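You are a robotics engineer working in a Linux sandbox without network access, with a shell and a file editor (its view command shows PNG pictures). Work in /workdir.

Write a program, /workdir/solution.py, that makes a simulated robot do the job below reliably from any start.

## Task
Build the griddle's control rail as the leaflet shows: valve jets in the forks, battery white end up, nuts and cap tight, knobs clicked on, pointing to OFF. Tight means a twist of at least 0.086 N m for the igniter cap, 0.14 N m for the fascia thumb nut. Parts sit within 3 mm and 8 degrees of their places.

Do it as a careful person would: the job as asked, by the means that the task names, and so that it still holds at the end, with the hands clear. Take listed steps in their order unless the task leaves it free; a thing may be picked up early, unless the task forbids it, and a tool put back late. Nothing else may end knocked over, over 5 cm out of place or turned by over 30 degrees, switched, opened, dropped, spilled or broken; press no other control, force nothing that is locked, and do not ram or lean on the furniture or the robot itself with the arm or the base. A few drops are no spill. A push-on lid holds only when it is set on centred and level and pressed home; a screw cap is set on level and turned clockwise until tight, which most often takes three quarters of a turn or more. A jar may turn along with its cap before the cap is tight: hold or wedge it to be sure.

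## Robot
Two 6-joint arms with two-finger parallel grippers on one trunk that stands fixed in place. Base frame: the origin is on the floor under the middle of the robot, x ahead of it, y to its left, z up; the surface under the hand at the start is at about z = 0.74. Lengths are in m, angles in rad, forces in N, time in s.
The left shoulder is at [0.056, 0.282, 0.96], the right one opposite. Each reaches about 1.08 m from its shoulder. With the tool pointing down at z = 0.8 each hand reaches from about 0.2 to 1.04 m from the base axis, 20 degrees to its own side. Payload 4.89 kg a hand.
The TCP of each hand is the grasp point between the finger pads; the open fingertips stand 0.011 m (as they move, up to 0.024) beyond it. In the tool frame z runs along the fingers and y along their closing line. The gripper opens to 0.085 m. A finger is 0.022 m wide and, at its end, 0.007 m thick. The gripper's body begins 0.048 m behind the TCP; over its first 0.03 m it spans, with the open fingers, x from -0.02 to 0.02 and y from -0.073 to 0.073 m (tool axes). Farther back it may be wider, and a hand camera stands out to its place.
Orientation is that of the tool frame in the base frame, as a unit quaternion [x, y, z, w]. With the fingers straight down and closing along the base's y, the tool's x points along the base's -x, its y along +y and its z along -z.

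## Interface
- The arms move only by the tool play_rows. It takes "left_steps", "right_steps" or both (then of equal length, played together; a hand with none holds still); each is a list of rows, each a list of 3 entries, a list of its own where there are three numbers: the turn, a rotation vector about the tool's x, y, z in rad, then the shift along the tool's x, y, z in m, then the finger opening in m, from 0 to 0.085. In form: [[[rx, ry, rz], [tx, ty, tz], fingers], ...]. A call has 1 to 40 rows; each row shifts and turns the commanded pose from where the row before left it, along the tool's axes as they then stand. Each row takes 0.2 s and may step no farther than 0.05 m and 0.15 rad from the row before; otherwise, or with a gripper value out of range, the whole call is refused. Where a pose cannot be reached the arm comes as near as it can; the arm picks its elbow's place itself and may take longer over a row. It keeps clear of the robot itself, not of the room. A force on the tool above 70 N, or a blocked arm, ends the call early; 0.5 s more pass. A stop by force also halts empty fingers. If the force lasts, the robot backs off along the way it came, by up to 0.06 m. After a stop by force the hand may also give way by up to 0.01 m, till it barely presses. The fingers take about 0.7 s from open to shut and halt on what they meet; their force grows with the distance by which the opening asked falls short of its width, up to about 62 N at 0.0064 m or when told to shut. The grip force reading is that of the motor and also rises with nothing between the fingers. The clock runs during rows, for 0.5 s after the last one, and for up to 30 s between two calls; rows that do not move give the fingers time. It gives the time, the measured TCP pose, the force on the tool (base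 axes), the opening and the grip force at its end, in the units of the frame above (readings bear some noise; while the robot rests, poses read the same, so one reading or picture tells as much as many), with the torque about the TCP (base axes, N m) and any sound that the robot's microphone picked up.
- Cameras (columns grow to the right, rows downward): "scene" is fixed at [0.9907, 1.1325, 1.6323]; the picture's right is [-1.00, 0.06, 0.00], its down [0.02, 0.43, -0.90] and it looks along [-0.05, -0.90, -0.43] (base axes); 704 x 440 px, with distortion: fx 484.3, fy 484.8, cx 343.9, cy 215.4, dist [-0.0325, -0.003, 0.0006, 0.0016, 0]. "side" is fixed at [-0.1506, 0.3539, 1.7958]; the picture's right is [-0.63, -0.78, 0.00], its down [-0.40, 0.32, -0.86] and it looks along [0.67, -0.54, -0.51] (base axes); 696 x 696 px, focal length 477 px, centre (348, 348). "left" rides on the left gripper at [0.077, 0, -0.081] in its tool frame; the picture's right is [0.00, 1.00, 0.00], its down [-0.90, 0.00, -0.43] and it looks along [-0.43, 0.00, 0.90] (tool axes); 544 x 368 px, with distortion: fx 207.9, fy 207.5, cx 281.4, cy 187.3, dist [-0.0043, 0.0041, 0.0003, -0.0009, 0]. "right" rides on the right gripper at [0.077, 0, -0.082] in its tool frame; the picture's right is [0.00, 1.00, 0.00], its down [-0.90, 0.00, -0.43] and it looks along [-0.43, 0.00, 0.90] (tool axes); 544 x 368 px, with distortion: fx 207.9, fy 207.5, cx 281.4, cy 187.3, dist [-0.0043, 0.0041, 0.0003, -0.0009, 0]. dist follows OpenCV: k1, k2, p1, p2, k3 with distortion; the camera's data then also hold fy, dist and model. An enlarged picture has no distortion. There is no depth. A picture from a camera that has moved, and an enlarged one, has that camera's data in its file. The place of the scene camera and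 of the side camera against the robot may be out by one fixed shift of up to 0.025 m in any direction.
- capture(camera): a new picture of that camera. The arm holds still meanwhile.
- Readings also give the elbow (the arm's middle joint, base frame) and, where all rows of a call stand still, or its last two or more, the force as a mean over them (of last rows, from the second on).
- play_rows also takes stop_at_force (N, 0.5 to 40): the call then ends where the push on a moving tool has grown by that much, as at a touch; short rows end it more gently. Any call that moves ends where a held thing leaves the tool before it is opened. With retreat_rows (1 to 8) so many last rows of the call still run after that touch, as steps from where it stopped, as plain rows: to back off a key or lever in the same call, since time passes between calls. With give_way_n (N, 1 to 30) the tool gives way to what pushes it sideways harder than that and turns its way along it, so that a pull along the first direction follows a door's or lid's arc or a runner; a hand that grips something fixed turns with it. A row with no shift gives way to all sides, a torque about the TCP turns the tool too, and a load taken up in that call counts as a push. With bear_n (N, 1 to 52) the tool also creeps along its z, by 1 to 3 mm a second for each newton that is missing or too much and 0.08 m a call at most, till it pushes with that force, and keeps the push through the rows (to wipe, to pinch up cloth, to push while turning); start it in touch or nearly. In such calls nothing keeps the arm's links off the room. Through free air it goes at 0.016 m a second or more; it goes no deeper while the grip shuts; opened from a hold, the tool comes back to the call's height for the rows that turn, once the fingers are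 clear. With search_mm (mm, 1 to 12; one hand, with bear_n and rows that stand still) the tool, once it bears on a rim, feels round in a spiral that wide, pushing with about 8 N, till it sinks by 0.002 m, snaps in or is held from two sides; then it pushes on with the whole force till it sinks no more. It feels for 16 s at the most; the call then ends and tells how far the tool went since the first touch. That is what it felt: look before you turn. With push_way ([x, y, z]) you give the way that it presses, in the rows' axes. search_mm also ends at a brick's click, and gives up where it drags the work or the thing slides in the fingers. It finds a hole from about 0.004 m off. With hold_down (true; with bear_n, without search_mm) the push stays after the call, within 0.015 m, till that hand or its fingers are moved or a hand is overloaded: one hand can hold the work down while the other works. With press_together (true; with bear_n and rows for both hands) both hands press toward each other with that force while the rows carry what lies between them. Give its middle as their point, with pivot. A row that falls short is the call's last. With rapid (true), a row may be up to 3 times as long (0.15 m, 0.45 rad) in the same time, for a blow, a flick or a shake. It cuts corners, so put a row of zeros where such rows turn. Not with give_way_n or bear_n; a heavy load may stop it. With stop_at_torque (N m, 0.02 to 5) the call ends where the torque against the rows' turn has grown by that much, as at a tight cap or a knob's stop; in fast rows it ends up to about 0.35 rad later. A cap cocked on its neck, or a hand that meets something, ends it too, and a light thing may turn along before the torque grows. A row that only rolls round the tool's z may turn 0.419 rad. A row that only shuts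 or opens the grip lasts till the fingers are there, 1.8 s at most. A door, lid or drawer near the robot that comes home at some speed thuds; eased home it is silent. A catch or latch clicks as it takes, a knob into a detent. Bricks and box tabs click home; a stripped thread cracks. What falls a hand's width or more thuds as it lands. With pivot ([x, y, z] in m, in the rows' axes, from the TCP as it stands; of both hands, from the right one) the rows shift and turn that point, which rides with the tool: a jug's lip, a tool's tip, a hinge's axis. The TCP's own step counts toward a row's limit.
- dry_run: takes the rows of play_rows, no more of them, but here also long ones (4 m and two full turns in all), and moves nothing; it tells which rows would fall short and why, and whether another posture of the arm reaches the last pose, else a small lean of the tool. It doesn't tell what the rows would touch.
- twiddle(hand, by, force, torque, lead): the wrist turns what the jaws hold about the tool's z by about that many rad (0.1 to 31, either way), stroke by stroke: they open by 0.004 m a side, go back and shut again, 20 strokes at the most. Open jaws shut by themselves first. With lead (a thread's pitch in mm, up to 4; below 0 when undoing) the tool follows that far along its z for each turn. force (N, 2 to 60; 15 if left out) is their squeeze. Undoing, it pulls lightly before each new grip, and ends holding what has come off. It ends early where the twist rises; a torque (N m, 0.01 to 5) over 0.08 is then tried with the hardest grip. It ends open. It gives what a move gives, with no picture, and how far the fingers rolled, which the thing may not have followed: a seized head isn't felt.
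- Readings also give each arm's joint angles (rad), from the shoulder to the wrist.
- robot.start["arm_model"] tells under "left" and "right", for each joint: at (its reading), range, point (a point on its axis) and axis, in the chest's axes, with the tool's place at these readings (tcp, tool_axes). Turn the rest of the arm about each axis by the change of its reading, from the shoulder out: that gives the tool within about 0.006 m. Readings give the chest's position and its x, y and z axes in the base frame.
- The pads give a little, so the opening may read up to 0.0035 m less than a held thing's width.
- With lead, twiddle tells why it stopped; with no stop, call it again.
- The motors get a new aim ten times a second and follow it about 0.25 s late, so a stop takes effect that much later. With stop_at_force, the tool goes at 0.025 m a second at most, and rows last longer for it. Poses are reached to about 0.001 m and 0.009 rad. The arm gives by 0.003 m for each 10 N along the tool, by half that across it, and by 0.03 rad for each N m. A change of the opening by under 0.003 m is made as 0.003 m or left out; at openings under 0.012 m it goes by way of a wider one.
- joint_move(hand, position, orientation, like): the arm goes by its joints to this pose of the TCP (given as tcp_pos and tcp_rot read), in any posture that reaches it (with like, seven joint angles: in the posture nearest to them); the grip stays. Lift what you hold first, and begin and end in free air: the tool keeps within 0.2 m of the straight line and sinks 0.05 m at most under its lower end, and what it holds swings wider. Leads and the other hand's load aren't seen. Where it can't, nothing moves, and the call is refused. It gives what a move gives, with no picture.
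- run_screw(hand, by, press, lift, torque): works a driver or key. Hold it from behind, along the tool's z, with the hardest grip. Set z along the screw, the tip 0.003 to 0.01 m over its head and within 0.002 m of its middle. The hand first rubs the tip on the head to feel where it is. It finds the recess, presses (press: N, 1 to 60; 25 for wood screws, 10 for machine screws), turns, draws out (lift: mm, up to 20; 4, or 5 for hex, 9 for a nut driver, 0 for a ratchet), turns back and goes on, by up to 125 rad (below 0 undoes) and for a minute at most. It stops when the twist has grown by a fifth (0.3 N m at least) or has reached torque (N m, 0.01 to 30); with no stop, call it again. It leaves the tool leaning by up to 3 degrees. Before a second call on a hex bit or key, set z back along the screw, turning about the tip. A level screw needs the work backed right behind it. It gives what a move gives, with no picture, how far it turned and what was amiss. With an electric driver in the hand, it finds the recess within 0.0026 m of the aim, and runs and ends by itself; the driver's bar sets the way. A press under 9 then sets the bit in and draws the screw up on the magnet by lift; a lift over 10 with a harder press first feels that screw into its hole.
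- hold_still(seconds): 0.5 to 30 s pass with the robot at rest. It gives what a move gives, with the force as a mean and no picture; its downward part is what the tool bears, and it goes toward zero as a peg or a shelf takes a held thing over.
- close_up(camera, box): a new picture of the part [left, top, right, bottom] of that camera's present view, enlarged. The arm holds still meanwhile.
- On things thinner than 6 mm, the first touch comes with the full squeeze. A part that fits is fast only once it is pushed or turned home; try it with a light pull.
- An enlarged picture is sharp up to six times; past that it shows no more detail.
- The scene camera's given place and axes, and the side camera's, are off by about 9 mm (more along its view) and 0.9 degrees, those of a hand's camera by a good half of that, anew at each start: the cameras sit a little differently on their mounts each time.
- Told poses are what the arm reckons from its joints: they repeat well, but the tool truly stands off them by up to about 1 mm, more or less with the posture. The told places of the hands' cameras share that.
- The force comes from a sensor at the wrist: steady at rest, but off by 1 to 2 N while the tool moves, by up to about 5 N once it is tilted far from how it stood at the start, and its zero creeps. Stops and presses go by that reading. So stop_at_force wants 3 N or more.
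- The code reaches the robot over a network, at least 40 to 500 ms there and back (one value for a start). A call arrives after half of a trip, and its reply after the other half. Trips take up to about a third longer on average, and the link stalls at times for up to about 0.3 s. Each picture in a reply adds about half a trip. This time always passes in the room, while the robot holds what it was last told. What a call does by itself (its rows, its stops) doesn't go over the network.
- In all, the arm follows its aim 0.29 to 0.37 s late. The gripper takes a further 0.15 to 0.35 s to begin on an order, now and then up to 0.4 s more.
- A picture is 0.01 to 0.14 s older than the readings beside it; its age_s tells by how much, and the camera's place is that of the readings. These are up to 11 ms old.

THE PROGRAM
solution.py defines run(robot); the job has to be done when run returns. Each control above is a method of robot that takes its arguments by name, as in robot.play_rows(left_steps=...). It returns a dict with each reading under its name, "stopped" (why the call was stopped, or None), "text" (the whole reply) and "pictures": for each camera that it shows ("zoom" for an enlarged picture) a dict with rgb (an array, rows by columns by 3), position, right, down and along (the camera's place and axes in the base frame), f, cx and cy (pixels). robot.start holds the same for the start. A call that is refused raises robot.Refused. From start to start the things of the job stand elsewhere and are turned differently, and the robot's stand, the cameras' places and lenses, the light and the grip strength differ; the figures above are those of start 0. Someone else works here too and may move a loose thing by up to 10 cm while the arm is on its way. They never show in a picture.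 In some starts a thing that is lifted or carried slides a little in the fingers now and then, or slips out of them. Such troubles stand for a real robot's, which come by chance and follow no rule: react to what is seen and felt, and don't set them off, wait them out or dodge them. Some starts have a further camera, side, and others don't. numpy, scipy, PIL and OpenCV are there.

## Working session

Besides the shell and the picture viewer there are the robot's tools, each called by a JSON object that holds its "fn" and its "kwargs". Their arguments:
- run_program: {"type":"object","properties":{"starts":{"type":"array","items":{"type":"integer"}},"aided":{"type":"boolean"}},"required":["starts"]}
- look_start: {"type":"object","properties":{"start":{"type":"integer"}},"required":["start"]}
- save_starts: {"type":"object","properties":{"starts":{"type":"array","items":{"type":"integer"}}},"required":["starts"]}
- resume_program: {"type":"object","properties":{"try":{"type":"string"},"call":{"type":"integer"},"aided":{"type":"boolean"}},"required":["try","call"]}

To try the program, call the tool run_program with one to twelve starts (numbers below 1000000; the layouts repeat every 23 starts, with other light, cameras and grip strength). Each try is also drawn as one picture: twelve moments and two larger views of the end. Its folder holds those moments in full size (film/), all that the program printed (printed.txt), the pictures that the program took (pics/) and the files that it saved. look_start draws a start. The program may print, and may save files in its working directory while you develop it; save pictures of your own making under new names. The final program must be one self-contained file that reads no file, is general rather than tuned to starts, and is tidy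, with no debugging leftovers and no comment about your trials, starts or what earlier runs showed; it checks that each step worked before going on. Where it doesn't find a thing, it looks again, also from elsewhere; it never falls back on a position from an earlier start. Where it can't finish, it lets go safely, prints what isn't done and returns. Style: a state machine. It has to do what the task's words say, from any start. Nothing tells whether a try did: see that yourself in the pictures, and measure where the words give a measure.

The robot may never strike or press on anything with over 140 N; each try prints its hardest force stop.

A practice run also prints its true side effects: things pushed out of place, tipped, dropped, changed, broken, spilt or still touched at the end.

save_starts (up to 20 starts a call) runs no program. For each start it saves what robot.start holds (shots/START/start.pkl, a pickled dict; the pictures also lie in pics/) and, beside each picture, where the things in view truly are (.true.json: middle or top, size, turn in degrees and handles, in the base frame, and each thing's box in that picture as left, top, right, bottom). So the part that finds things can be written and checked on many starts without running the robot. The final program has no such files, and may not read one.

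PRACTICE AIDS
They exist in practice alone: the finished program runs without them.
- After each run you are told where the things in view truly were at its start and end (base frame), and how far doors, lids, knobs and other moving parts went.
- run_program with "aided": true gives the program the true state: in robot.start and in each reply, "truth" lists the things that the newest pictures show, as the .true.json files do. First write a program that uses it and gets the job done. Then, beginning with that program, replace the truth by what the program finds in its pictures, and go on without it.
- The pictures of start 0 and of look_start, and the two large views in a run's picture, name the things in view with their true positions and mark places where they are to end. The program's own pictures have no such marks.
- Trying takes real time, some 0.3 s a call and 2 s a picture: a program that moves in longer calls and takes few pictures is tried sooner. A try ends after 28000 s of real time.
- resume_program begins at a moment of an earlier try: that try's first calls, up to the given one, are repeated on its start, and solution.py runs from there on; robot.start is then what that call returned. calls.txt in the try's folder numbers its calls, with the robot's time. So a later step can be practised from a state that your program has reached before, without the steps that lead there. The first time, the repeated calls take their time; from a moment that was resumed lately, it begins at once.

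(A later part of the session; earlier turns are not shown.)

```bash
cd /workdir/dev/src; cat 50_search.py 55_grips.py
```

```text
# --------------------------------------------------------------------------
# Finding loose parts
# --------------------------------------------------------------------------

PART_MATERIALS = ("brass", "black", "red", "brown", "green", "white", "steel", "sage")
GOOD_SCORE, FAIR_SCORE = 0.6, 0.45


def disc(radius):
    size = 2 * max(1, int(round(radius))) + 1
    return cv2.getStructuringElement(cv2.MORPH_ELLIPSE, (size, size))


@dataclass
class Seed:
    """A patch of a picture that nothing known explains."""
    point: np.ndarray
    kinds: list
    promise: float


class Chart:
    """A view on a coarse grid: the evidence for each material, and for edges in each direction."""

    PITCH, DIRECTIONS, BORDER = 1.4 * MM, 6, 70

    def __init__(self, view, bench, bodies):
        self.view, self.bench = view, bench
        distance = np.linalg.norm(view.on_level((view.size - 1) / 2, bench.level + 0.015) - view.eye)
        self.zoom = min(1.0, distance / (view.focal * self.PITCH))
        self.size = np.round(view.size * self.zoom).astype(int)
        colours = colours_of(cv2.resize(view.balanced(), self.size, interpolation=cv2.INTER_AREA))
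        self.alike = likeness(colours)
        pixels = (np.dstack(np.meshgrid(*map(np.arange, self.size))) + 0.5) / self.zoom - 0.5
        places = view.on_level(pixels, bench.level)
        self.off_table = ~bench.on_table(view.on_level(pixels, bench.level - BOARD_HEIGHT), -2 * MM)
        self.ground = np.maximum(np.where(bench.on_board(places, 6 * MM), self.alike[MATERIALS.index("mat")], -3),
                                 np.where(bench.on_board(places, -5 * MM), -3, self.alike[MATERIALS.index("wood")]))
        lightness = colours[..., 2]
        self.sharp = (np.hypot(*np.gradient(lightness)) > 0.04) & bench.on_board(places, -4 * MM)
        bends = [4 * ndimage.gaussian_filter(lightness, 2, order) for order in ((2, 0), (0, 2), (1, 1))]
        self.pitted = (bends[0] + bends[1]) / 2 - np.hypot((bends[0] - bends[1]) / 2, bends[2]) > 0.05
        self.pitted &= bench.on_board(places, -4 * MM)
        self.hidden = cv2.dilate(view.outlines(view.blockers, self.zoom), disc(2)) > 0
        self.explain(bodies)

    def explain(self, bodies):
        """Takes the given shapes as known."""
        self.known = (cv2.dilate(self.view.outlines(bodies, self.zoom), disc(2.4)) > 0) | self.off_table
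        best = self.alike[[MATERIALS.index(name) for name in PART_MATERIALS]].max(axis=0)
        evidence = np.clip(np.minimum(self.alike - self.ground, self.alike - best + 2.5) / 2, -1, 1)
        self.evidence = (np.where(self.known, np.minimum(evidence, 0.2), evidence) * ~self.hidden).astype(np.float32)
        unknown = ~self.known & ~self.hidden
        rough = cv2.morphologyEx((self.sharp & unknown).astype(np.uint8), cv2.MORPH_CLOSE, disc(3)) > 0
        pits = cv2.dilate((self.pitted & unknown).astype(np.uint8), disc(6)) > 0
        self.odd = ((best > self.ground + 1.5) | rough | pits) & unknown
        self.__dict__.pop("layers", None)

    def seeds(self):
        patches, count = ndimage.label(cv2.morphologyEx(self.odd.astype(np.uint8), cv2.MORPH_OPEN, disc(2)))
        seeds = []
        for patch in range(1, count + 1):
            rows, columns = np.nonzero(patches == patch)
            pixel = (np.array([columns.mean(), rows.mean()]) + 0.5) / self.zoom - 0.5
            point = self.view.on_level(pixel, self.bench.level + 0.012)
            area = len(rows) * (np.linalg.norm(point - self.view.eye) / (self.view.focal * self.zoom * MM)) ** 2
            shares = dict(zip(MATERIALS, (self.evidence[:, rows, columns] > 0.6).mean(axis=1)))
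            if area < 1300 and sum(shares[name] for name in ("brass", "black", "red", "brown", "green")) < 0.25:
                standing = pose(None, (point[0], point[1], self.bench.ground(point)))
                shares["steel"] += 2.5 * max(self.match(NUT, standing, 8).max(), 0.05)
            ranks = {kind: sum(shares[name] for name in kind.telltales) for kind in KINDS.values()}
            kinds = sorted((kind for kind in ranks if ranks[kind] > 0.12), key=ranks.get, reverse=True)
            if kinds and area > 45:
                seeds.append(Seed(point, kinds, min(area / 400, 1, 3000 / area) * min(0.1 + ranks[kinds[0]], 1)))
        return seeds

    def layers(self):
        tones = cv2.resize(self.view.tones, 2 * self.size, interpolation=cv2.INTER_AREA)
        across, down = (cv2.Sobel(tones, cv2.CV_32F, *order, scale=0.125) for order in ((1, 0), (0, 1)))
        doubled = np.mean((across + 1j * down) ** 2, axis=2)
        slope = np.sqrt(np.abs(doubled))
        strength = slope ** 2 / (slope ** 2 + 0.045 ** 2)
        edges = []
        for direction in np.arange(self.DIRECTIONS) * np.pi / self.DIRECTIONS:
            layer = strength * np.maximum(0, np.cos(np.angle(doubled) - 2 * direction)) ** 2
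            layer = cv2.GaussianBlur(cv2.resize(layer.astype(np.float32), self.size, interpolation=cv2.INTER_AREA),
                                     (0, 0), 0.7)
            edges.append((layer - 0.7 * cv2.blur(layer, (13, 13))) * np.where(self.known, 0.4, 1) * ~self.hidden)
        layers = np.concatenate([edges, self.evidence]).astype(np.float32)
        return np.pad(layers, ((0, 0), (self.BORDER,) * 2, (self.BORDER,) * 2))

    def match(self, shape, frame, half):
        """How well a shape at a pose matches, for each shift of it in the chart by up to half."""
        edges, faces = shape.aspect(carry(inverse(frame), self.view.eye))
        points = np.vstack([shape.edge_points[edges], shape.face_points[faces],
                            shape.edge_points[edges] + MM * shape.tangents[edges]])
        pixels = (self.view.project(carry(frame, points))[0] + 0.5) * self.zoom - 0.5
        count = len(edges) + len(faces)
        runs = pixels[count:] - pixels[:len(edges)]
        directions = np.round(np.arctan2(-runs[:, 0], runs[:, 1]) / np.pi * self.DIRECTIONS) % self.DIRECTIONS
        layers = np.concatenate([directions.astype(int), self.DIRECTIONS + shape.face_materials[faces]])
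        windows = np.lib.stride_tricks.sliding_window_view(self.layers, (2 * half + 1,) * 2, axis=(1, 2))
        corners = np.clip(np.round(pixels[:count]).astype(int) + self.BORDER - half, 0,
                          np.array(windows.shape[2:0:-1]) - 1)
        patches = windows[layers, corners[:, 1], corners[:, 0]]
        return patches[:len(edges)].mean(axis=0) + 0.3 * patches[len(edges):].mean(axis=0)

    def colour_support(self, shape, frame):
        """How well the colours bear a shape out, less what looks like more of it just outside its outline."""
        faces = shape.seen_faces(carry(inverse(frame), self.view.eye))
        pixels = (self.view.project(carry(frame, shape.face_points[faces]))[0] + 0.5) * self.zoom
        columns, rows = np.clip(pixels.astype(int), 0, self.size - 1).T
        materials = shape.face_materials[faces]
        inside = np.minimum(self.evidence[materials, rows, columns] + 0.4, 1).mean()
        outline = self.view.outlines([(shape, frame)], self.zoom)
        ring = cv2.dilate(outline, disc(3)) > cv2.dilate(outline, disc(1))
        spill = np.any(self.evidence[np.unique(materials)][:, ring] > 0.6, axis=0).mean() if ring.any() else 1.0
        return float(inside - 1.5 * spill)


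def orientations(kind, upright):
    """The orientations to try: standing only, or all the others."""
    step = np.radians(10 if upright else 18)
    spins = [turn(Z, angle) for angle in np.arange(0, kind.period - 0.01, step)] or [np.eye(3)]
    if upright:
        return spins
    axes = np.vstack([sphere_points(150 if kind.period else 400), circle_points(24), -Z])
    return [swing(Z, axis) @ spin for axis in axes for spin in spins]


def likely_poses(shape, rotations, charts, point, span, lows, most):
    """The best few poses of a shape near a point, with its lowest corner at one of the given levels."""
    across = np.arange(-span, span + MM, 1.5 * MM)
    heights = np.arange(min(lows), max(lows) + shape.radius + 2 * MM, 2 * MM)
    centres = np.stack(np.meshgrid(heights, point[0] + across, point[1] + across, indexing="ij"), -1)[..., [1, 2, 0]]
    middle = np.array([point[0], point[1], np.mean(lows) + 0.6 * shape.radius])
    lookups = []
    for chart in charts:
        shifts = np.round((chart.view.project(centres)[0] - chart.view.project(middle)[0]) * chart.zoom).astype(int)
        half = min(np.abs(shifts).max(), 40)
        columns, rows = np.moveaxis(np.clip(shifts + half, 0, 2 * half), -1, 0)
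        lookups.append((chart, half, rows * (2 * half + 1) + columns))
    found = []
    for rotation in rotations:
        rise = -np.min((shape.corners - shape.centre) @ rotation[2])
        floors = np.unique(np.round((np.array(lows) + rise - heights[0]) / (2 * MM)).astype(int))
        frame = pose(rotation, middle - rotation @ shape.centre)
        total = sum(chart.match(shape, frame, half).ravel()[index[floors]] for chart, half, index in lookups)
        found.append((total.max(), shifted(frame, centres[floors].reshape(-1, 3)[total.argmax()] - middle)))
    chosen = []
    for _, frame in sorted(found, key=lambda entry: -entry[0]):
        if all(np.trace(frame[:3, :3].T @ other[:3, :3]) < 2.85 for other in chosen):
            chosen.append(frame)
            if len(chosen) == most:
                break
    return chosen


def verdict(part, charts, bench, others):
    """A score for a part at its pose: about 0.7 for a true one."""
    shape, frame = part.body
    edges = edge_support(shape, frame, [chart.view for chart in charts], others)
    colours = np.mean([chart.colour_support(shape, frame) for chart in charts])
    clearance = bench.clearance(shape, frame)
    points = carry(frame, shape.face_points[::5])
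    overlap = -min([clearance] + [other.depths(carry(inverse(place), points)).min() for other, place in others
                                  if np.linalg.norm(carry(place, other.centre) - part.centre) < other.radius + shape.radius])
    return edges + 0.3 * (min(colours, 0.6) - 0.6) - 40 * max(overlap - 0.002, 0) - 5 * max(clearance - 0.003, 0)


def settled(kind, guess, charts, bench, others, reaches=(4, 3, 2, 1.3, 0.8, 0.6)):
    """The part fitted to the charts' views. One that nearly stands on a level is set down flat."""
    shape, views = kind.shape, [chart.view for chart in charts]
    part = Part(kind, fit(shape, guess, views, FREE, reaches, others=others))
    part.score = verdict(part, charts, bench, others)
    if abs(part.frame[2, 2]) > np.cos(0.14):
        frame = pose(swing(part.frame[:3, 2], Z * np.sign(part.frame[2, 2])) @ part.frame[:3, :3])
        frame = shifted(frame, part.centre - carry(frame, shape.centre))
        frame = shifted(frame, -bench.clearance(shape, frame) * Z)
        flat = Part(kind, fit(shape, frame, views, slack(1e-4, 0.3, 0.01, 0.0007), (1.5, 1, 0.6), np.eye(3), others))
        flat.score = verdict(flat, charts, bench, others) + 0.02
        if flat.score > part.score - 0.03:
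            return flat
    return part


def identify(kinds, point, charts, bench, others, least_score, span=0.024):
    """The part that best explains the charts near a point, or None."""
    around = point + (span + 0.02) * np.vstack([circle_points(8), np.zeros(3)])
    grounds = bench.ground(around)
    near = [(shape, frame) for shape, frame in others
            if shape.depths(carry(inverse(frame), point[None]))[0] < span + 0.05]
    best = None
    for upright in (True, False):
        lows = np.unique(grounds) if upright else np.arange(grounds.min(), grounds.max() + MM, 4 * MM)
        for kind in kinds:
            for guess in likely_poses(kind.shape, orientations(kind, upright), charts, point, span, lows,
                                      3 if upright else 10):
                part = settled(kind, guess, charts, bench, near)
                if best is None or part.score > best.score:
                    best = part
        if best is not None and best.score > GOOD_SCORE:
            break
    return best if best is not None and best.score > least_score else None


def right_way_round(frame, views):
    """The fascia's pose or its reverse, whichever has the red HI marks toward +y and IGNITE toward -x."""
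    patch = np.array([(x, y, 0) for x in np.arange(-3, 3.1, 0.5) for y in np.arange(-3, 3.1, 0.5)])
    marks = [(patch + (0, y + 20.5, 10.8), patch + (0, y - 20.5, 10.8), 0) for y in SOCKETS]
    marks.append((patch * (0.7, 3.5, 1) + (-21, 0, 10.8), patch * (0.7, 3.5, 1) + (21, 0, 10.8), 1))
    lead = 0.0
    for view in views:
        colours = colours_of(view.balanced())
        for *places, channel in marks:
            places = [carry(frame, place * MM) for place in places]
            if all(view.shows(place).all() for place in places):
                here, opposite = (View.sample(colours, view.project(place)[0])[:, channel].mean() for place in places)
                lead += here - opposite
    return (frame if lead > 0 else frame @ pose(turn(Z, np.pi))), abs(lead)


def find_fascia(charts, bench):
    """The fascia, found by its long green face with the four pale dials, or None."""
    plan = Plan(shifted(bench.rail, 0.006 * Z), (-0.3, 0.32), (-0.8, 0.75), 0.004)
    green, count = np.zeros((2,) + plan.points.shape[:2])
    for chart in charts:
        sage = chart.alike[MATERIALS.index("sage")] - np.delete(chart.alike, MATERIALS.index("sage"), 0).max(axis=0)
        laid, shown = plan.lay(chart.view, np.clip(sage + 0.5, 0, 1).astype(np.float32), chart.zoom)
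        green, count = green + laid * shown, count + shown

    def pattern(x, y):
        spans = (-29, 29), (-215, 215)
        dials = np.min([np.hypot(x, y - socket * MM) for socket in SOCKETS], axis=0) < 0.028
        return 1.5 * (within(x, y, spans) & ~dials) - 0.5 * within(x, y, spans, 0.016)

    match, frame = plan.best_fit(green / np.maximum(count, 1), pattern, 0.24, np.radians(np.arange(-90, 90, 1.5)))
    if match < 0.15:
        return None
    views, others = [chart.view for chart in charts], bench.bodies()
    fits = [fit(FASCIA, shifted(frame, (drop - 0.006) * Z) @ pose(turn(Y, roll)), views,
                slack(0.1, 0.05, 0.01, 0.004), (8, 6, 4, 3, 2, 1.5, 1), others=others)
            for drop, roll in ((0, 0), (-0.012, 0), (-0.006, 0.2), (-0.006, -0.2))]
    score, frame = max(((edge_support(FASCIA, frame, views, others), frame) for frame in fits), key=lambda fit: fit[0])
    return Part(KINDS["fascia"], right_way_round(frame, views)[0], score) if score > 0.35 else None


def still_there(part, charts, bench):
    """Whether the charts that show a part's place still show the part."""
    shape, frame = part.body
    others = bench.bodies(without=[part])
    points = carry(frame, shape.face_points[::7])
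    charts = [chart for chart in charts if chart.view.shows(points, others=others).mean() > 0.3]
    if not charts:
        return True
    views = [chart.view for chart in charts]
    moved = Part(part.kind, fit(shape, frame, views, slack(0.01, 0.03, 0.002, 0.001), (2, 1.5, 1), np.eye(3), others))
    trace("still there", describe(part), verdict(moved, charts, bench, others))  #dev
    return verdict(moved, charts, bench, others) > FAIR_SCORE

# --------------------------------------------------------------------------
# Grips, and the room they need
# --------------------------------------------------------------------------

PAD_HALF_WIDTH, PAD_LENGTH, PALM_DEPTH = 11 * MM, 38 * MM, 66 * MM
STANDOFF = 65 * MM
KNUCKLE = Shape(Solid(0.068 * sphere_points(40), "other", False), spacing=20)


@dataclass(frozen=True, eq=False)
class Grip:
    """The tool's pose in a part's frame, the width held, and the length over which the pads bear."""
    tool: np.ndarray
    width: float
    bearing: float

    def spun(self, angle):
        return Grip(pose(turn(Z, angle)) @ self.tool, self.width, self.bearing)


def grip_on(shape, azimuth, tilt, height, bite, aside=0.0):
    """The grip whose fingertips reach by bite past a point on the part's axis, or None if it would not hold."""
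    rotation = turn(Z, azimuth) @ TOOL_DOWN @ turn(Y, tilt)
    x, y, z = ((shape.face_points - height * Z) @ rotation + [aside, 0, -bite]).T
    between = (np.abs(x) < PAD_HALF_WIDTH + MM) & (z < MM)
    if not between.any() or z.min() < -PALM_DEPTH:
        return None
    edges = y[between].min(), y[between].max()
    on_pad = (np.abs(x) < PAD_HALF_WIDTH - 1.5 * MM) & (z < -1.5 * MM) & (z > -PAD_LENGTH)
    facing = shape.face_normals @ rotation[:, 1]
    contacts = [np.column_stack([x, z])[on_pad & (np.abs(y - edge) < 0.35 * MM) & (side * facing > 0.96)]
                for side, edge in zip((-1, 1), edges)]
    if min(map(len, contacts)) < 3 or np.linalg.norm(contacts[0].mean(axis=0) - contacts[1].mean(axis=0)) > 3 * MM:
        return None
    width = edges[1] - edges[0]
    origin = height * Z + rotation @ [-aside, np.mean(edges), bite - fingertip(width)]
    return Grip(pose(rotation, origin), width, min(np.linalg.norm(np.ptp(c, axis=0)) for c in contacts))


def spins(kind):
    """The turns about its axis under which a part stays the same."""
    return np.arange(0, 2 * np.pi - 0.01, kind.period or np.pi / 12)


@functools.cache
def fitting_grips(kind):
    """The grips from above with which a part can be put in its place."""
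    grips = [grip_on(kind.shape, azimuth, lean, height * MM + PAD_HALF_WIDTH * abs(np.sin(lean)), 0)
             for height, azimuth, lean in itertools.product(kind.fingertips, kind.azimuths, kind.leans)]
    return [grip.spun(angle) for grip in grips for angle in spins(kind)]


@functools.cache
def all_grips(kind):
    """Grips from every side, for turning a part over or bringing it nearer, and their poses as one array."""
    top = kind.shape.corners[:, 2].max()
    grips = []
    for azimuth in np.arange(0, kind.period - 0.01, np.pi / 12) if kind.period else [0.0]:
        for tilt in np.radians(np.arange(-180, 180, 15)):
            for height, bite, aside in itertools.product((0.3, 0.5, 0.7), (0.5, 3.5, 7, 12), (-5.5, 0, 5.5)):
                grip = grip_on(kind.shape, azimuth, tilt, height * top, bite * MM, aside * MM)
                if grip and grip.bearing > 4.5 * MM:
                    grips.append(grip)
    grips = fitting_grips(kind) + [grip.spun(angle) for grip in grips for angle in spins(kind)]
    return grips, np.array([grip.tool for grip in grips])


class Room:
    """The free space over the bench. The leaflet leans back from just behind the board."""

    LEAFLET_FOOT, LEAFLET_SLOPE, LEAFLET_HEIGHT = 0.205, 0.45, 0.27

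    def __init__(self, bench, without=()):
        self.bench = bench
        self.points = np.vstack([carry(frame, np.vstack([shape.face_points, shape.edge_points]))
                                 for shape, frame in bench.bodies(without) if shape is not NAME_PLATE])
        self.points = self.points[np.argsort(self.points[:, 2])]

    def above_ground(self, points):
        """The least distance of points from the table, the board and the leaflet."""
        local = self.bench.local(points)
        leaflet = np.maximum.reduce([self.LEAFLET_FOOT + self.LEAFLET_SLOPE * (local[:, 2] + BOARD_HEIGHT) - local[:, 0],
                                     local[:, 2] - self.LEAFLET_HEIGHT, np.abs(local[:, 1]) - 0.32])
        return float(min(np.min(points[:, 2] - self.bench.ground(points, 2 * MM)), leaflet.min()))

    def off_things(self, shape, frame, enough):
        """The distance of a shape from the things on the bench, up to what is enough."""
        corners = carry(frame, shape.corners)
        near = self.points[np.searchsorted(self.points[:, 2], corners[:, 2].min() - enough):]
        near = near[(near[:, 1] > corners[:, 1].min() - enough) & (near[:, 1] < corners[:, 1].max() + enough)]
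        local = carry(inverse(frame), near)
        local = local[np.all((local > shape.corners.min(axis=0) - enough) & (local < shape.corners.max(axis=0) + enough),
                             axis=1)]
        return float(shape.depths(local).min(initial=enough))

    def spares_wrist(self, arm, tool):
        return all(self.above_ground(knuckle[None]) > KNUCKLE.radius
                   and self.off_things(KNUCKLE, pose(None, knuckle), MM) >= MM
                   for knuckle in arm.kinematics.knuckles(tool))

    def admits(self, arm, tool, width, margin):
        """Whether the gripper can come to a pose, and open and close there about something of that width."""
        shut, opened = gripper_shape(width), gripper_shape(opening_for(width, margin))
        return (self.above_ground(carry(tool, shut.corners)) > 1.2 * MM
                and self.above_ground(carry(tool, opened.corners[opened.corners[:, 2] < 0])) > 3 * MM + margin
                and arm.kinematics.reaches(tool, backed(tool, STANDOFF), shifted(tool, 0.03 * Z))
                and self.spares_wrist(arm, tool)
                and self.off_things(opened, tool, margin) >= margin and self.off_things(shut, tool, MM) >= MM)

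    def takes_shut(self, arm, tool, margin):
        """Whether the gripper, shut and empty, keeps clear of the things and off the ground at a pose."""
        shut = gripper_shape(0)
        return (arm.kinematics.reaches(tool) and self.above_ground(carry(tool, shut.corners)) > 0.5 * MM
                and self.above_ground(carry(tool, shut.corners[shut.corners[:, 2] < 0])) > margin
                and self.off_things(shut, tool, margin) >= margin and self.spares_wrist(arm, tool))

    def passes(self, arm, tool, margin):
        """Whether the hand, with what it holds, keeps clear of everything at a pose."""
        return arm.kinematics.reaches(tool) and self.spares_wrist(arm, tool) and all(
            self.above_ground(carry(frame, shape.corners)) > margin and self.off_things(shape, frame, margin) >= margin
            for shape, frame in arm.bodies(tool))

    def spots(self, radius):
        """Places on one level, no farther off than the rail, with nothing standing within the radius."""
        points = Plan(self.bench.rail, (-0.2, 0.02), (-0.6, 0.52), 0.0125).points.reshape(-1, 3)
        level = self.bench.on_board(points, -radius) == self.bench.on_board(points, radius)
        points = points[level & self.bench.on_table(points, -0.055)]
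        points[:, 2] = self.bench.ground(points)
        return points[cKDTree(self.points[::3, :2]).query(points[:, :2])[0] > radius]


def opening_for(width, margin):
    return min(width + 2 * (margin + 1.5 * MM), WIDE_OPEN)


def backed(tool, distance):
    return shifted(tool, -distance * tool[:3, 2])
```

```bash
cd /workdir/dev/src; cat 60_arm.py 65_crew.py
```

```text
# --------------------------------------------------------------------------
# Arms
# --------------------------------------------------------------------------

class Arm:
    """One arm with its gripper and camera. It keeps track of the pose last commanded."""

    ROW_SHIFT, ROW_TURN, ROW_ROLL, MOST_ROWS = 0.048, 0.145, 0.4, 40

    def __init__(self, robot, hand):
        self.robot, self.hand = robot, hand
        self.kinematics = Kinematics(robot.start, hand)
        self.reply = robot.start
        self.aim, self.doubt = self.tool, 1.0
        self.opening = min(self.reply[hand + "_opening"], WIDE_OPEN)
        self.camera = Camera(robot.start["pictures"][hand], self.tool)
        self.side = 1 if hand == "left" else -1
        self.held = None  # a part, with its pose in the tool's frame

    @property
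    def tool(self):
        return pose(Rotation.from_quat(self.reply[self.hand + "_tcp_rot"]).as_matrix(),
                    self.reply[self.hand + "_tcp_pos"])

    @property
    def width(self):
        return self.reply[self.hand + "_opening"]

    @property
    def force(self):
        return np.array(self.reply[self.hand + "_ft_force"])

    @property
    def moment(self):
        return np.array(self.reply[self.hand + "_moment"])

    def bodies(self, tool):
        held = [(self.held.kind.shape, tool @ self.held.frame)] if self.held else []
        return [(gripper_shape(self.width if self.held else self.opening), tool)] + held

    def rows(self, path):
        """The rows that lead through poses, which are then taken as commanded."""
        rows = []
        for target in path:
            shift = self.aim[:3, :3].T @ (target[:3, 3] - self.aim[:3, 3])
            rows.append([turn_between(self.aim, target).round(7).tolist(), shift.round(7).tolist(), float(self.opening)])
            self.aim = target
        return {self.hand + "_steps": rows}

    def resync(self, reply):
        """After a call that moved the commanded pose by itself, goes on from the measured one."""
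        self.reply = reply
        self.aim, self.doubt = self.tool, 25.0

    def play(self, path, loaded=False, **options):
        """Runs through poses, one to a row. Returns why it was stopped, or None."""
        for first in range(0, len(path), self.MOST_ROWS):
            self.reply = self.robot.play_rows(**self.rows(path[first:first + self.MOST_ROWS]), **options)
            if self.reply["stopped"] or "bear_n" in options or "give_way_n" in options:
                self.resync(self.reply)
                return self.reply["stopped"]
        if not loaded:
            gain = 1.0 if gap(self.aim, self.tool) > 3 * MM else self.doubt / (self.doubt + 1)
            self.aim = blend(self.aim, self.tool, gain)
            self.doubt = self.doubt * (1 - gain) + 0.02 if gain < 1 else 1.0
        return None

    def _rows_needed(self, start, end, step):
        spin = turn_between(start, end)
        only_roll = gap(start, end) < 1e-9 and np.hypot(spin[0], spin[1]) < 1e-9
        return max(gap(start, end) / step, np.linalg.norm(spin) / (self.ROW_ROLL if only_roll else self.ROW_TURN))

    def line(self, start, end, step=ROW_SHIFT):
        count = max(1, int(np.ceil(self._rows_needed(start, end, step))))
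        return [blend(start, end, (i + 1) / count) for i in range(count)]

    def _resample(self, corners):
        """Evenly spaced rows along a dense chain of poses."""
        costs = np.cumsum([0] + [max(gap(a, b) / self.ROW_SHIFT, np.linalg.norm(turn_between(a, b)) / self.ROW_TURN)
                                 for a, b in zip(corners, corners[1:])])
        marks = np.linspace(0, costs[-1], max(1, int(np.ceil(costs[-1]))) + 1)[1:]
        places = np.interp(marks, costs + 1e-9 * np.arange(len(costs)), np.arange(len(costs)))
        return [blend(corners[min(int(p), len(corners) - 2)], corners[min(int(p), len(corners) - 2) + 1],
                      p - min(int(p), len(corners) - 2)) for p in places[:-1]] + [corners[-1]]

    def sweep(self, start, end):
        """Rows from one pose to another that stay within reach and within the wrist's range."""
        kinematics = self.kinematics
        rolls = kinematics.roll(start), kinematics.roll(end)
        lean = Rotation.from_matrix(swing(start[:3, 2], end[:3, 2])).as_rotvec()
        count = int(max(gap(start, end) / 0.03, abs(rolls[1] - rolls[0]) / 0.15, np.linalg.norm(lean) / 0.15)) + 1
        between = [kinematics.rolled(start[:3, 3] + s * (end[:3, 3] - start[:3, 3]), turn(lean, s) @ start[:3, 2],
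                                     rolls[0] + s * (rolls[1] - rolls[0])) for s in np.arange(1, count) / count]
        return self._resample([start] + between + [end])

    def raised(self, tool, level):
        if tool[2, 3] >= level:
            return tool
        position, _ = self.kinematics.drawn_in(np.array([tool[0, 3], tool[1, 3], level]), tool[:3, 2])
        return pose(tool[:3, :3], position)

    def follow(self, path):
        """Runs through poses in free air."""
        target = path[-1]
        for _ in range(2):
            if self.play(path + [target]):
                raise Setback(f"the {self.hand} arm was stopped on its way: {self.reply['stopped']}")
            if gap(self.tool, target) < 3 * MM:
                return
            path = self.line(self.aim, target)
        raise Setback(f"the {self.hand} arm fell short of its aim")

    def go(self, target, step=ROW_SHIFT):
        self.follow(self.line(self.aim, target, step))

    def go_over(self, target, level):
        """Up to a level, across, and down to the target."""
        corners = [self.aim, self.raised(self.aim, level), self.raised(target, level), target]
        self.follow([row for start, end in zip(corners, corners[1:]) if start is not end
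                     for row in self.sweep(start, end)])

    def touch(self, target, force, step=0.003):
        """Moves straight toward the target until it feels the force. True if it did."""
        return self.play(self.line(self.aim, target, step), stop_at_force=force) is not None

    def bear(self, force, rows=3, **options):
        """Pushes straight down with a steady force."""
        return self.play([self.aim] * rows, bear_n=force, push_way=(-self.aim[2, :3]).round(5).tolist(), **options)

    def set_fingers(self, opening):
        self.opening = float(np.clip(opening, 0, WIDE_OPEN))
        self.play([self.aim], loaded=True)

    def twiddle(self, **options):
        self.resync(self.robot.twiddle(hand=self.hand, **options))
        self.opening = min(self.width, WIDE_OPEN)

    def look(self, centre=None, radius=None, box=None):
        """An enlarged picture of a ball of space, or of a box in the camera's view."""
        if box is None:
            box = self.camera.box_round(self.tool, centre, radius)
        picture = self.robot.close_up(camera=self.hand, box=box)["pictures"]["zoom"]
        return View(picture, self.camera, self.width)


# --------------------------------------------------------------------------
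# Both arms together: moving about and looking round
# --------------------------------------------------------------------------

TABLE_LEVEL = 0.74
HIGH_LEVEL = TABLE_LEVEL + 0.24
SURVEY_BOX = (0.2, 0.0, 0.83, 0.63)
SURVEY_STATIONS = (0.44, 0.18, -0.12, -0.37, -0.62)
SURVEY_SHIFTS = ((0, 0), (0.03, 0.11), (-0.05, -0.09))
# Distance, heading, slant and lean of the views from which a camera is measured against the rail.
GAUGING_VIEWS = ((0.26, 0, 0.1, 0), (0.16, 0, 0.5, 0), (0.16, 1.5, 0.5, 0), (0.16, -1.5, 0.5, 0),
                 (0.16, -2.4, 0.5, 0), (0.17, -0.9, 0.9, 0.5), (0.17, 0, 1.0, 0.6))


class Crew:
    """The two arms. One works while the other waits out of its way."""

    def __init__(self, robot):
        self.arms = [Arm(robot, hand) for hand in HANDS]
        self.bench = None
        self.surveys = 0

    def other(self, arm):
        return self.arms[arm is self.arms[0]]

    def nearer(self, point):
        return self.arms[int(point[1] < 0)]

    def park(self, arm):
        place = pose(TOOL_DOWN, (0.48, 0.6 * arm.side, 1.05))
        if gap(arm.tool, place) > 0.01:
            arm.go_over(place, HIGH_LEVEL)

    def travel(self, arm, target, alone=True):
        """Moves to the target at the lowest level at which the way is clear."""
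        if alone:
            self.park(self.other(arm))
        if self.bench is None:
            return arm.go_over(target, HIGH_LEVEL)
        room = Room(self.bench)
        for level in np.arange(min(arm.aim[2, 3], target[2, 3]), HIGH_LEVEL + 0.1, 0.02):
            start = arm.raised(arm.aim, level)
            rows = arm.sweep(start, arm.raised(target, level))
            if all(room.passes(arm, blend(a, b, share), 0.014 if a is not start and b is not rows[-1] else 0.006)
                   for share in (0.5, 0.25, 0.75) for a, b in zip([start] + rows, rows)):
                return arm.go_over(target, level)
        raise Setback("there is no clear way for the " + arm.hand + " hand")

    def play_both(self, paths, **options):
        """Runs both hands through their poses together."""
        left, right = (arm.rows(path) for arm, path in zip(self.arms, paths))
        reply = self.arms[0].robot.play_rows(**left, **right, **options)
        for arm in self.arms:
            arm.resync(reply)
        if reply["stopped"]:
            raise Setback("the hands were stopped: " + reply["stopped"])

    def survey(self):
        """Pictures of the whole bench from above, each time from somewhat different places."""
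        dx, dy = SURVEY_SHIFTS[self.surveys % len(SURVEY_SHIFTS)]
        self.surveys += 1
        views = []
        for y in SURVEY_STATIONS:
            arm = self.arms[int(y < 0)]
            tool = arm.camera.tool_for(np.array([0.8 + dx, y + dy, TABLE_LEVEL]), 0.39, -arm.side * np.pi / 2, 0)
            tool[:3, 3] = arm.kinematics.drawn_in(tool[:3, 3], tool[:3, 2])[0]
            arm.opening = WIDE_OPEN
            self.park(self.other(arm))
            arm.go_over(tool, HIGH_LEVEL)
            views.append(arm.look(box=np.round(np.tile(arm.camera.size, 2) * SURVEY_BOX).astype(int).tolist()))
        return views

    def gauge(self, arm, rail, survey):
        """Measures a hand's camera against its end of the rail. Returns where that hand finds the rail."""
        point, views = carry(rail, (0, 0.16 * arm.side, 0.048)), []
        self.park(self.other(arm))
        for distance, heading, slant, lean in GAUGING_VIEWS:
            tool = arm.raised(arm.camera.tool_for(point, distance, heading * arm.side, slant, lean), rail[2, 3] + 0.13)
            tool[:3, 3] = arm.kinematics.drawn_in(tool[:3, 3], tool[:3, 2])[0]
            if arm.kinematics.reaches(tool):
                arm.go_over(tool, rail[2, 3] + 0.13)
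                views.append(arm.look(point, 0.05))
        rail = calibrate(rail, views + [view for view in survey if view.camera is arm.camera],
                         (6, 4, 3, 2, 1.5, 1.2, 1, 0.8, 0.6, 0.6))
        trace("gauge", arm.hand, rail[:3, 3], edge_support(RAIL, rail, views), arm.camera.correction[:3, 3])  #dev
        if edge_support(RAIL, rail, views) < 0.5:
            raise Setback("the rail was not seen clearly")
        return rail

    def viewpoints(self, arm, point):
        """Poses from which a hand's camera has a clear view of a point, the handiest first."""
        room = Room(self.bench)
        for lean, (heading, slant) in itertools.product((0, 0.3, 0.6), (
                (0, 0.35), (-1.3, 0.6), (1.3, 0.6), (0, 0), (-0.6, 0.6), (0.6, 0.6), (-2.3, 0.5), (2.3, 0.5))):
            tool = arm.camera.tool_for(point, 0.21, heading * arm.side, slant + 0.7 * lean, lean)
            tool = shifted(tool, max(0.0, self.bench.level + 0.115 - tool[2, 3]) * Z)
            if room.passes(arm, tool, 0.016) and not RAIL.hides(
                    self.bench.local(point[None]), self.bench.local(carry(tool, arm.camera.mount[:3, 3])))[0]:
                yield tool

    def close_views(self, point, radius, count=2, arm=None):
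        """Close views of a place from directions well apart, as they are taken."""
        arm, sights = arm or self.nearer(point), []
        arm.opening = WIDE_OPEN
        for tool in self.viewpoints(arm, point):
            sight = point - carry(tool, arm.camera.mount[:3, 3])
            if all(angle_between(sight, other) > 0.45 for other in sights):
                sights.append(sight)
                self.travel(arm, tool)
                yield arm.look(point, radius)
                if len(sights) == count:
                    return

    def inspect(self, seed, least_score):
        """Looks closely at a seed, and adds the parts that turn out to be there."""
        bench = self.bench
        charts = [Chart(view, bench, bench.bodies()) for view in self.close_views(seed.point, 0.058)]
        kinds, point = seed.kinds, seed.point
        while charts:
            part = identify(list(filter(bench.missing, kinds)), point, charts, bench, bench.bodies(), least_score)
            trace("inspect", point, [k.name for k in kinds], describe(part))  #dev
            if part is None:
                return
            bench.loose.append(part)
            for chart in charts:
                chart.explain(bench.bodies())
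            more = [other for other in charts[0].seeds()
                    if other.promise > 0.5 and np.linalg.norm(other.point - seed.point) < 0.035]
            if not more:
                return
            kinds, point = more[0].kinds, more[0].point

    def take_stock(self, views, thorough):
        """Drops the parts that are no longer where they were, and looks for all that are missing."""
        bench = self.bench
        charts = [Chart(view, bench, bench.bodies(without=bench.loose)) for view in views]
        bench.loose = [part for part in bench.loose if still_there(part, charts, bench)]
        if bench.missing(KINDS["fascia"]):
            bench.loose += filter(None, [find_fascia(charts, bench)])
        tried, last = [], self.arms[1].tool[:3, 3]
        while True:
            for chart in charts:
                chart.explain(bench.bodies())
            seeds = [seed for chart in charts for seed in chart.seeds()
                     if seed.promise > (0.1 if thorough else 0.35) and any(map(bench.missing, seed.kinds))
                     and all(np.linalg.norm(seed.point - point) > 0.012 for point in tried)]
            if not seeds:
                return
            seed = max(seeds, key=lambda seed: (
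                seed.promise * (1 if bench.missing(seed.kinds[0]) else 0.3)
                + 0.3 * (self.nearer(seed.point) is self.nearer(last)) - np.linalg.norm(seed.point - last) / 2))
            last = seed.point
            tried.append(last)
            self.inspect(seed, FAIR_SCORE if thorough else GOOD_SCORE)
```

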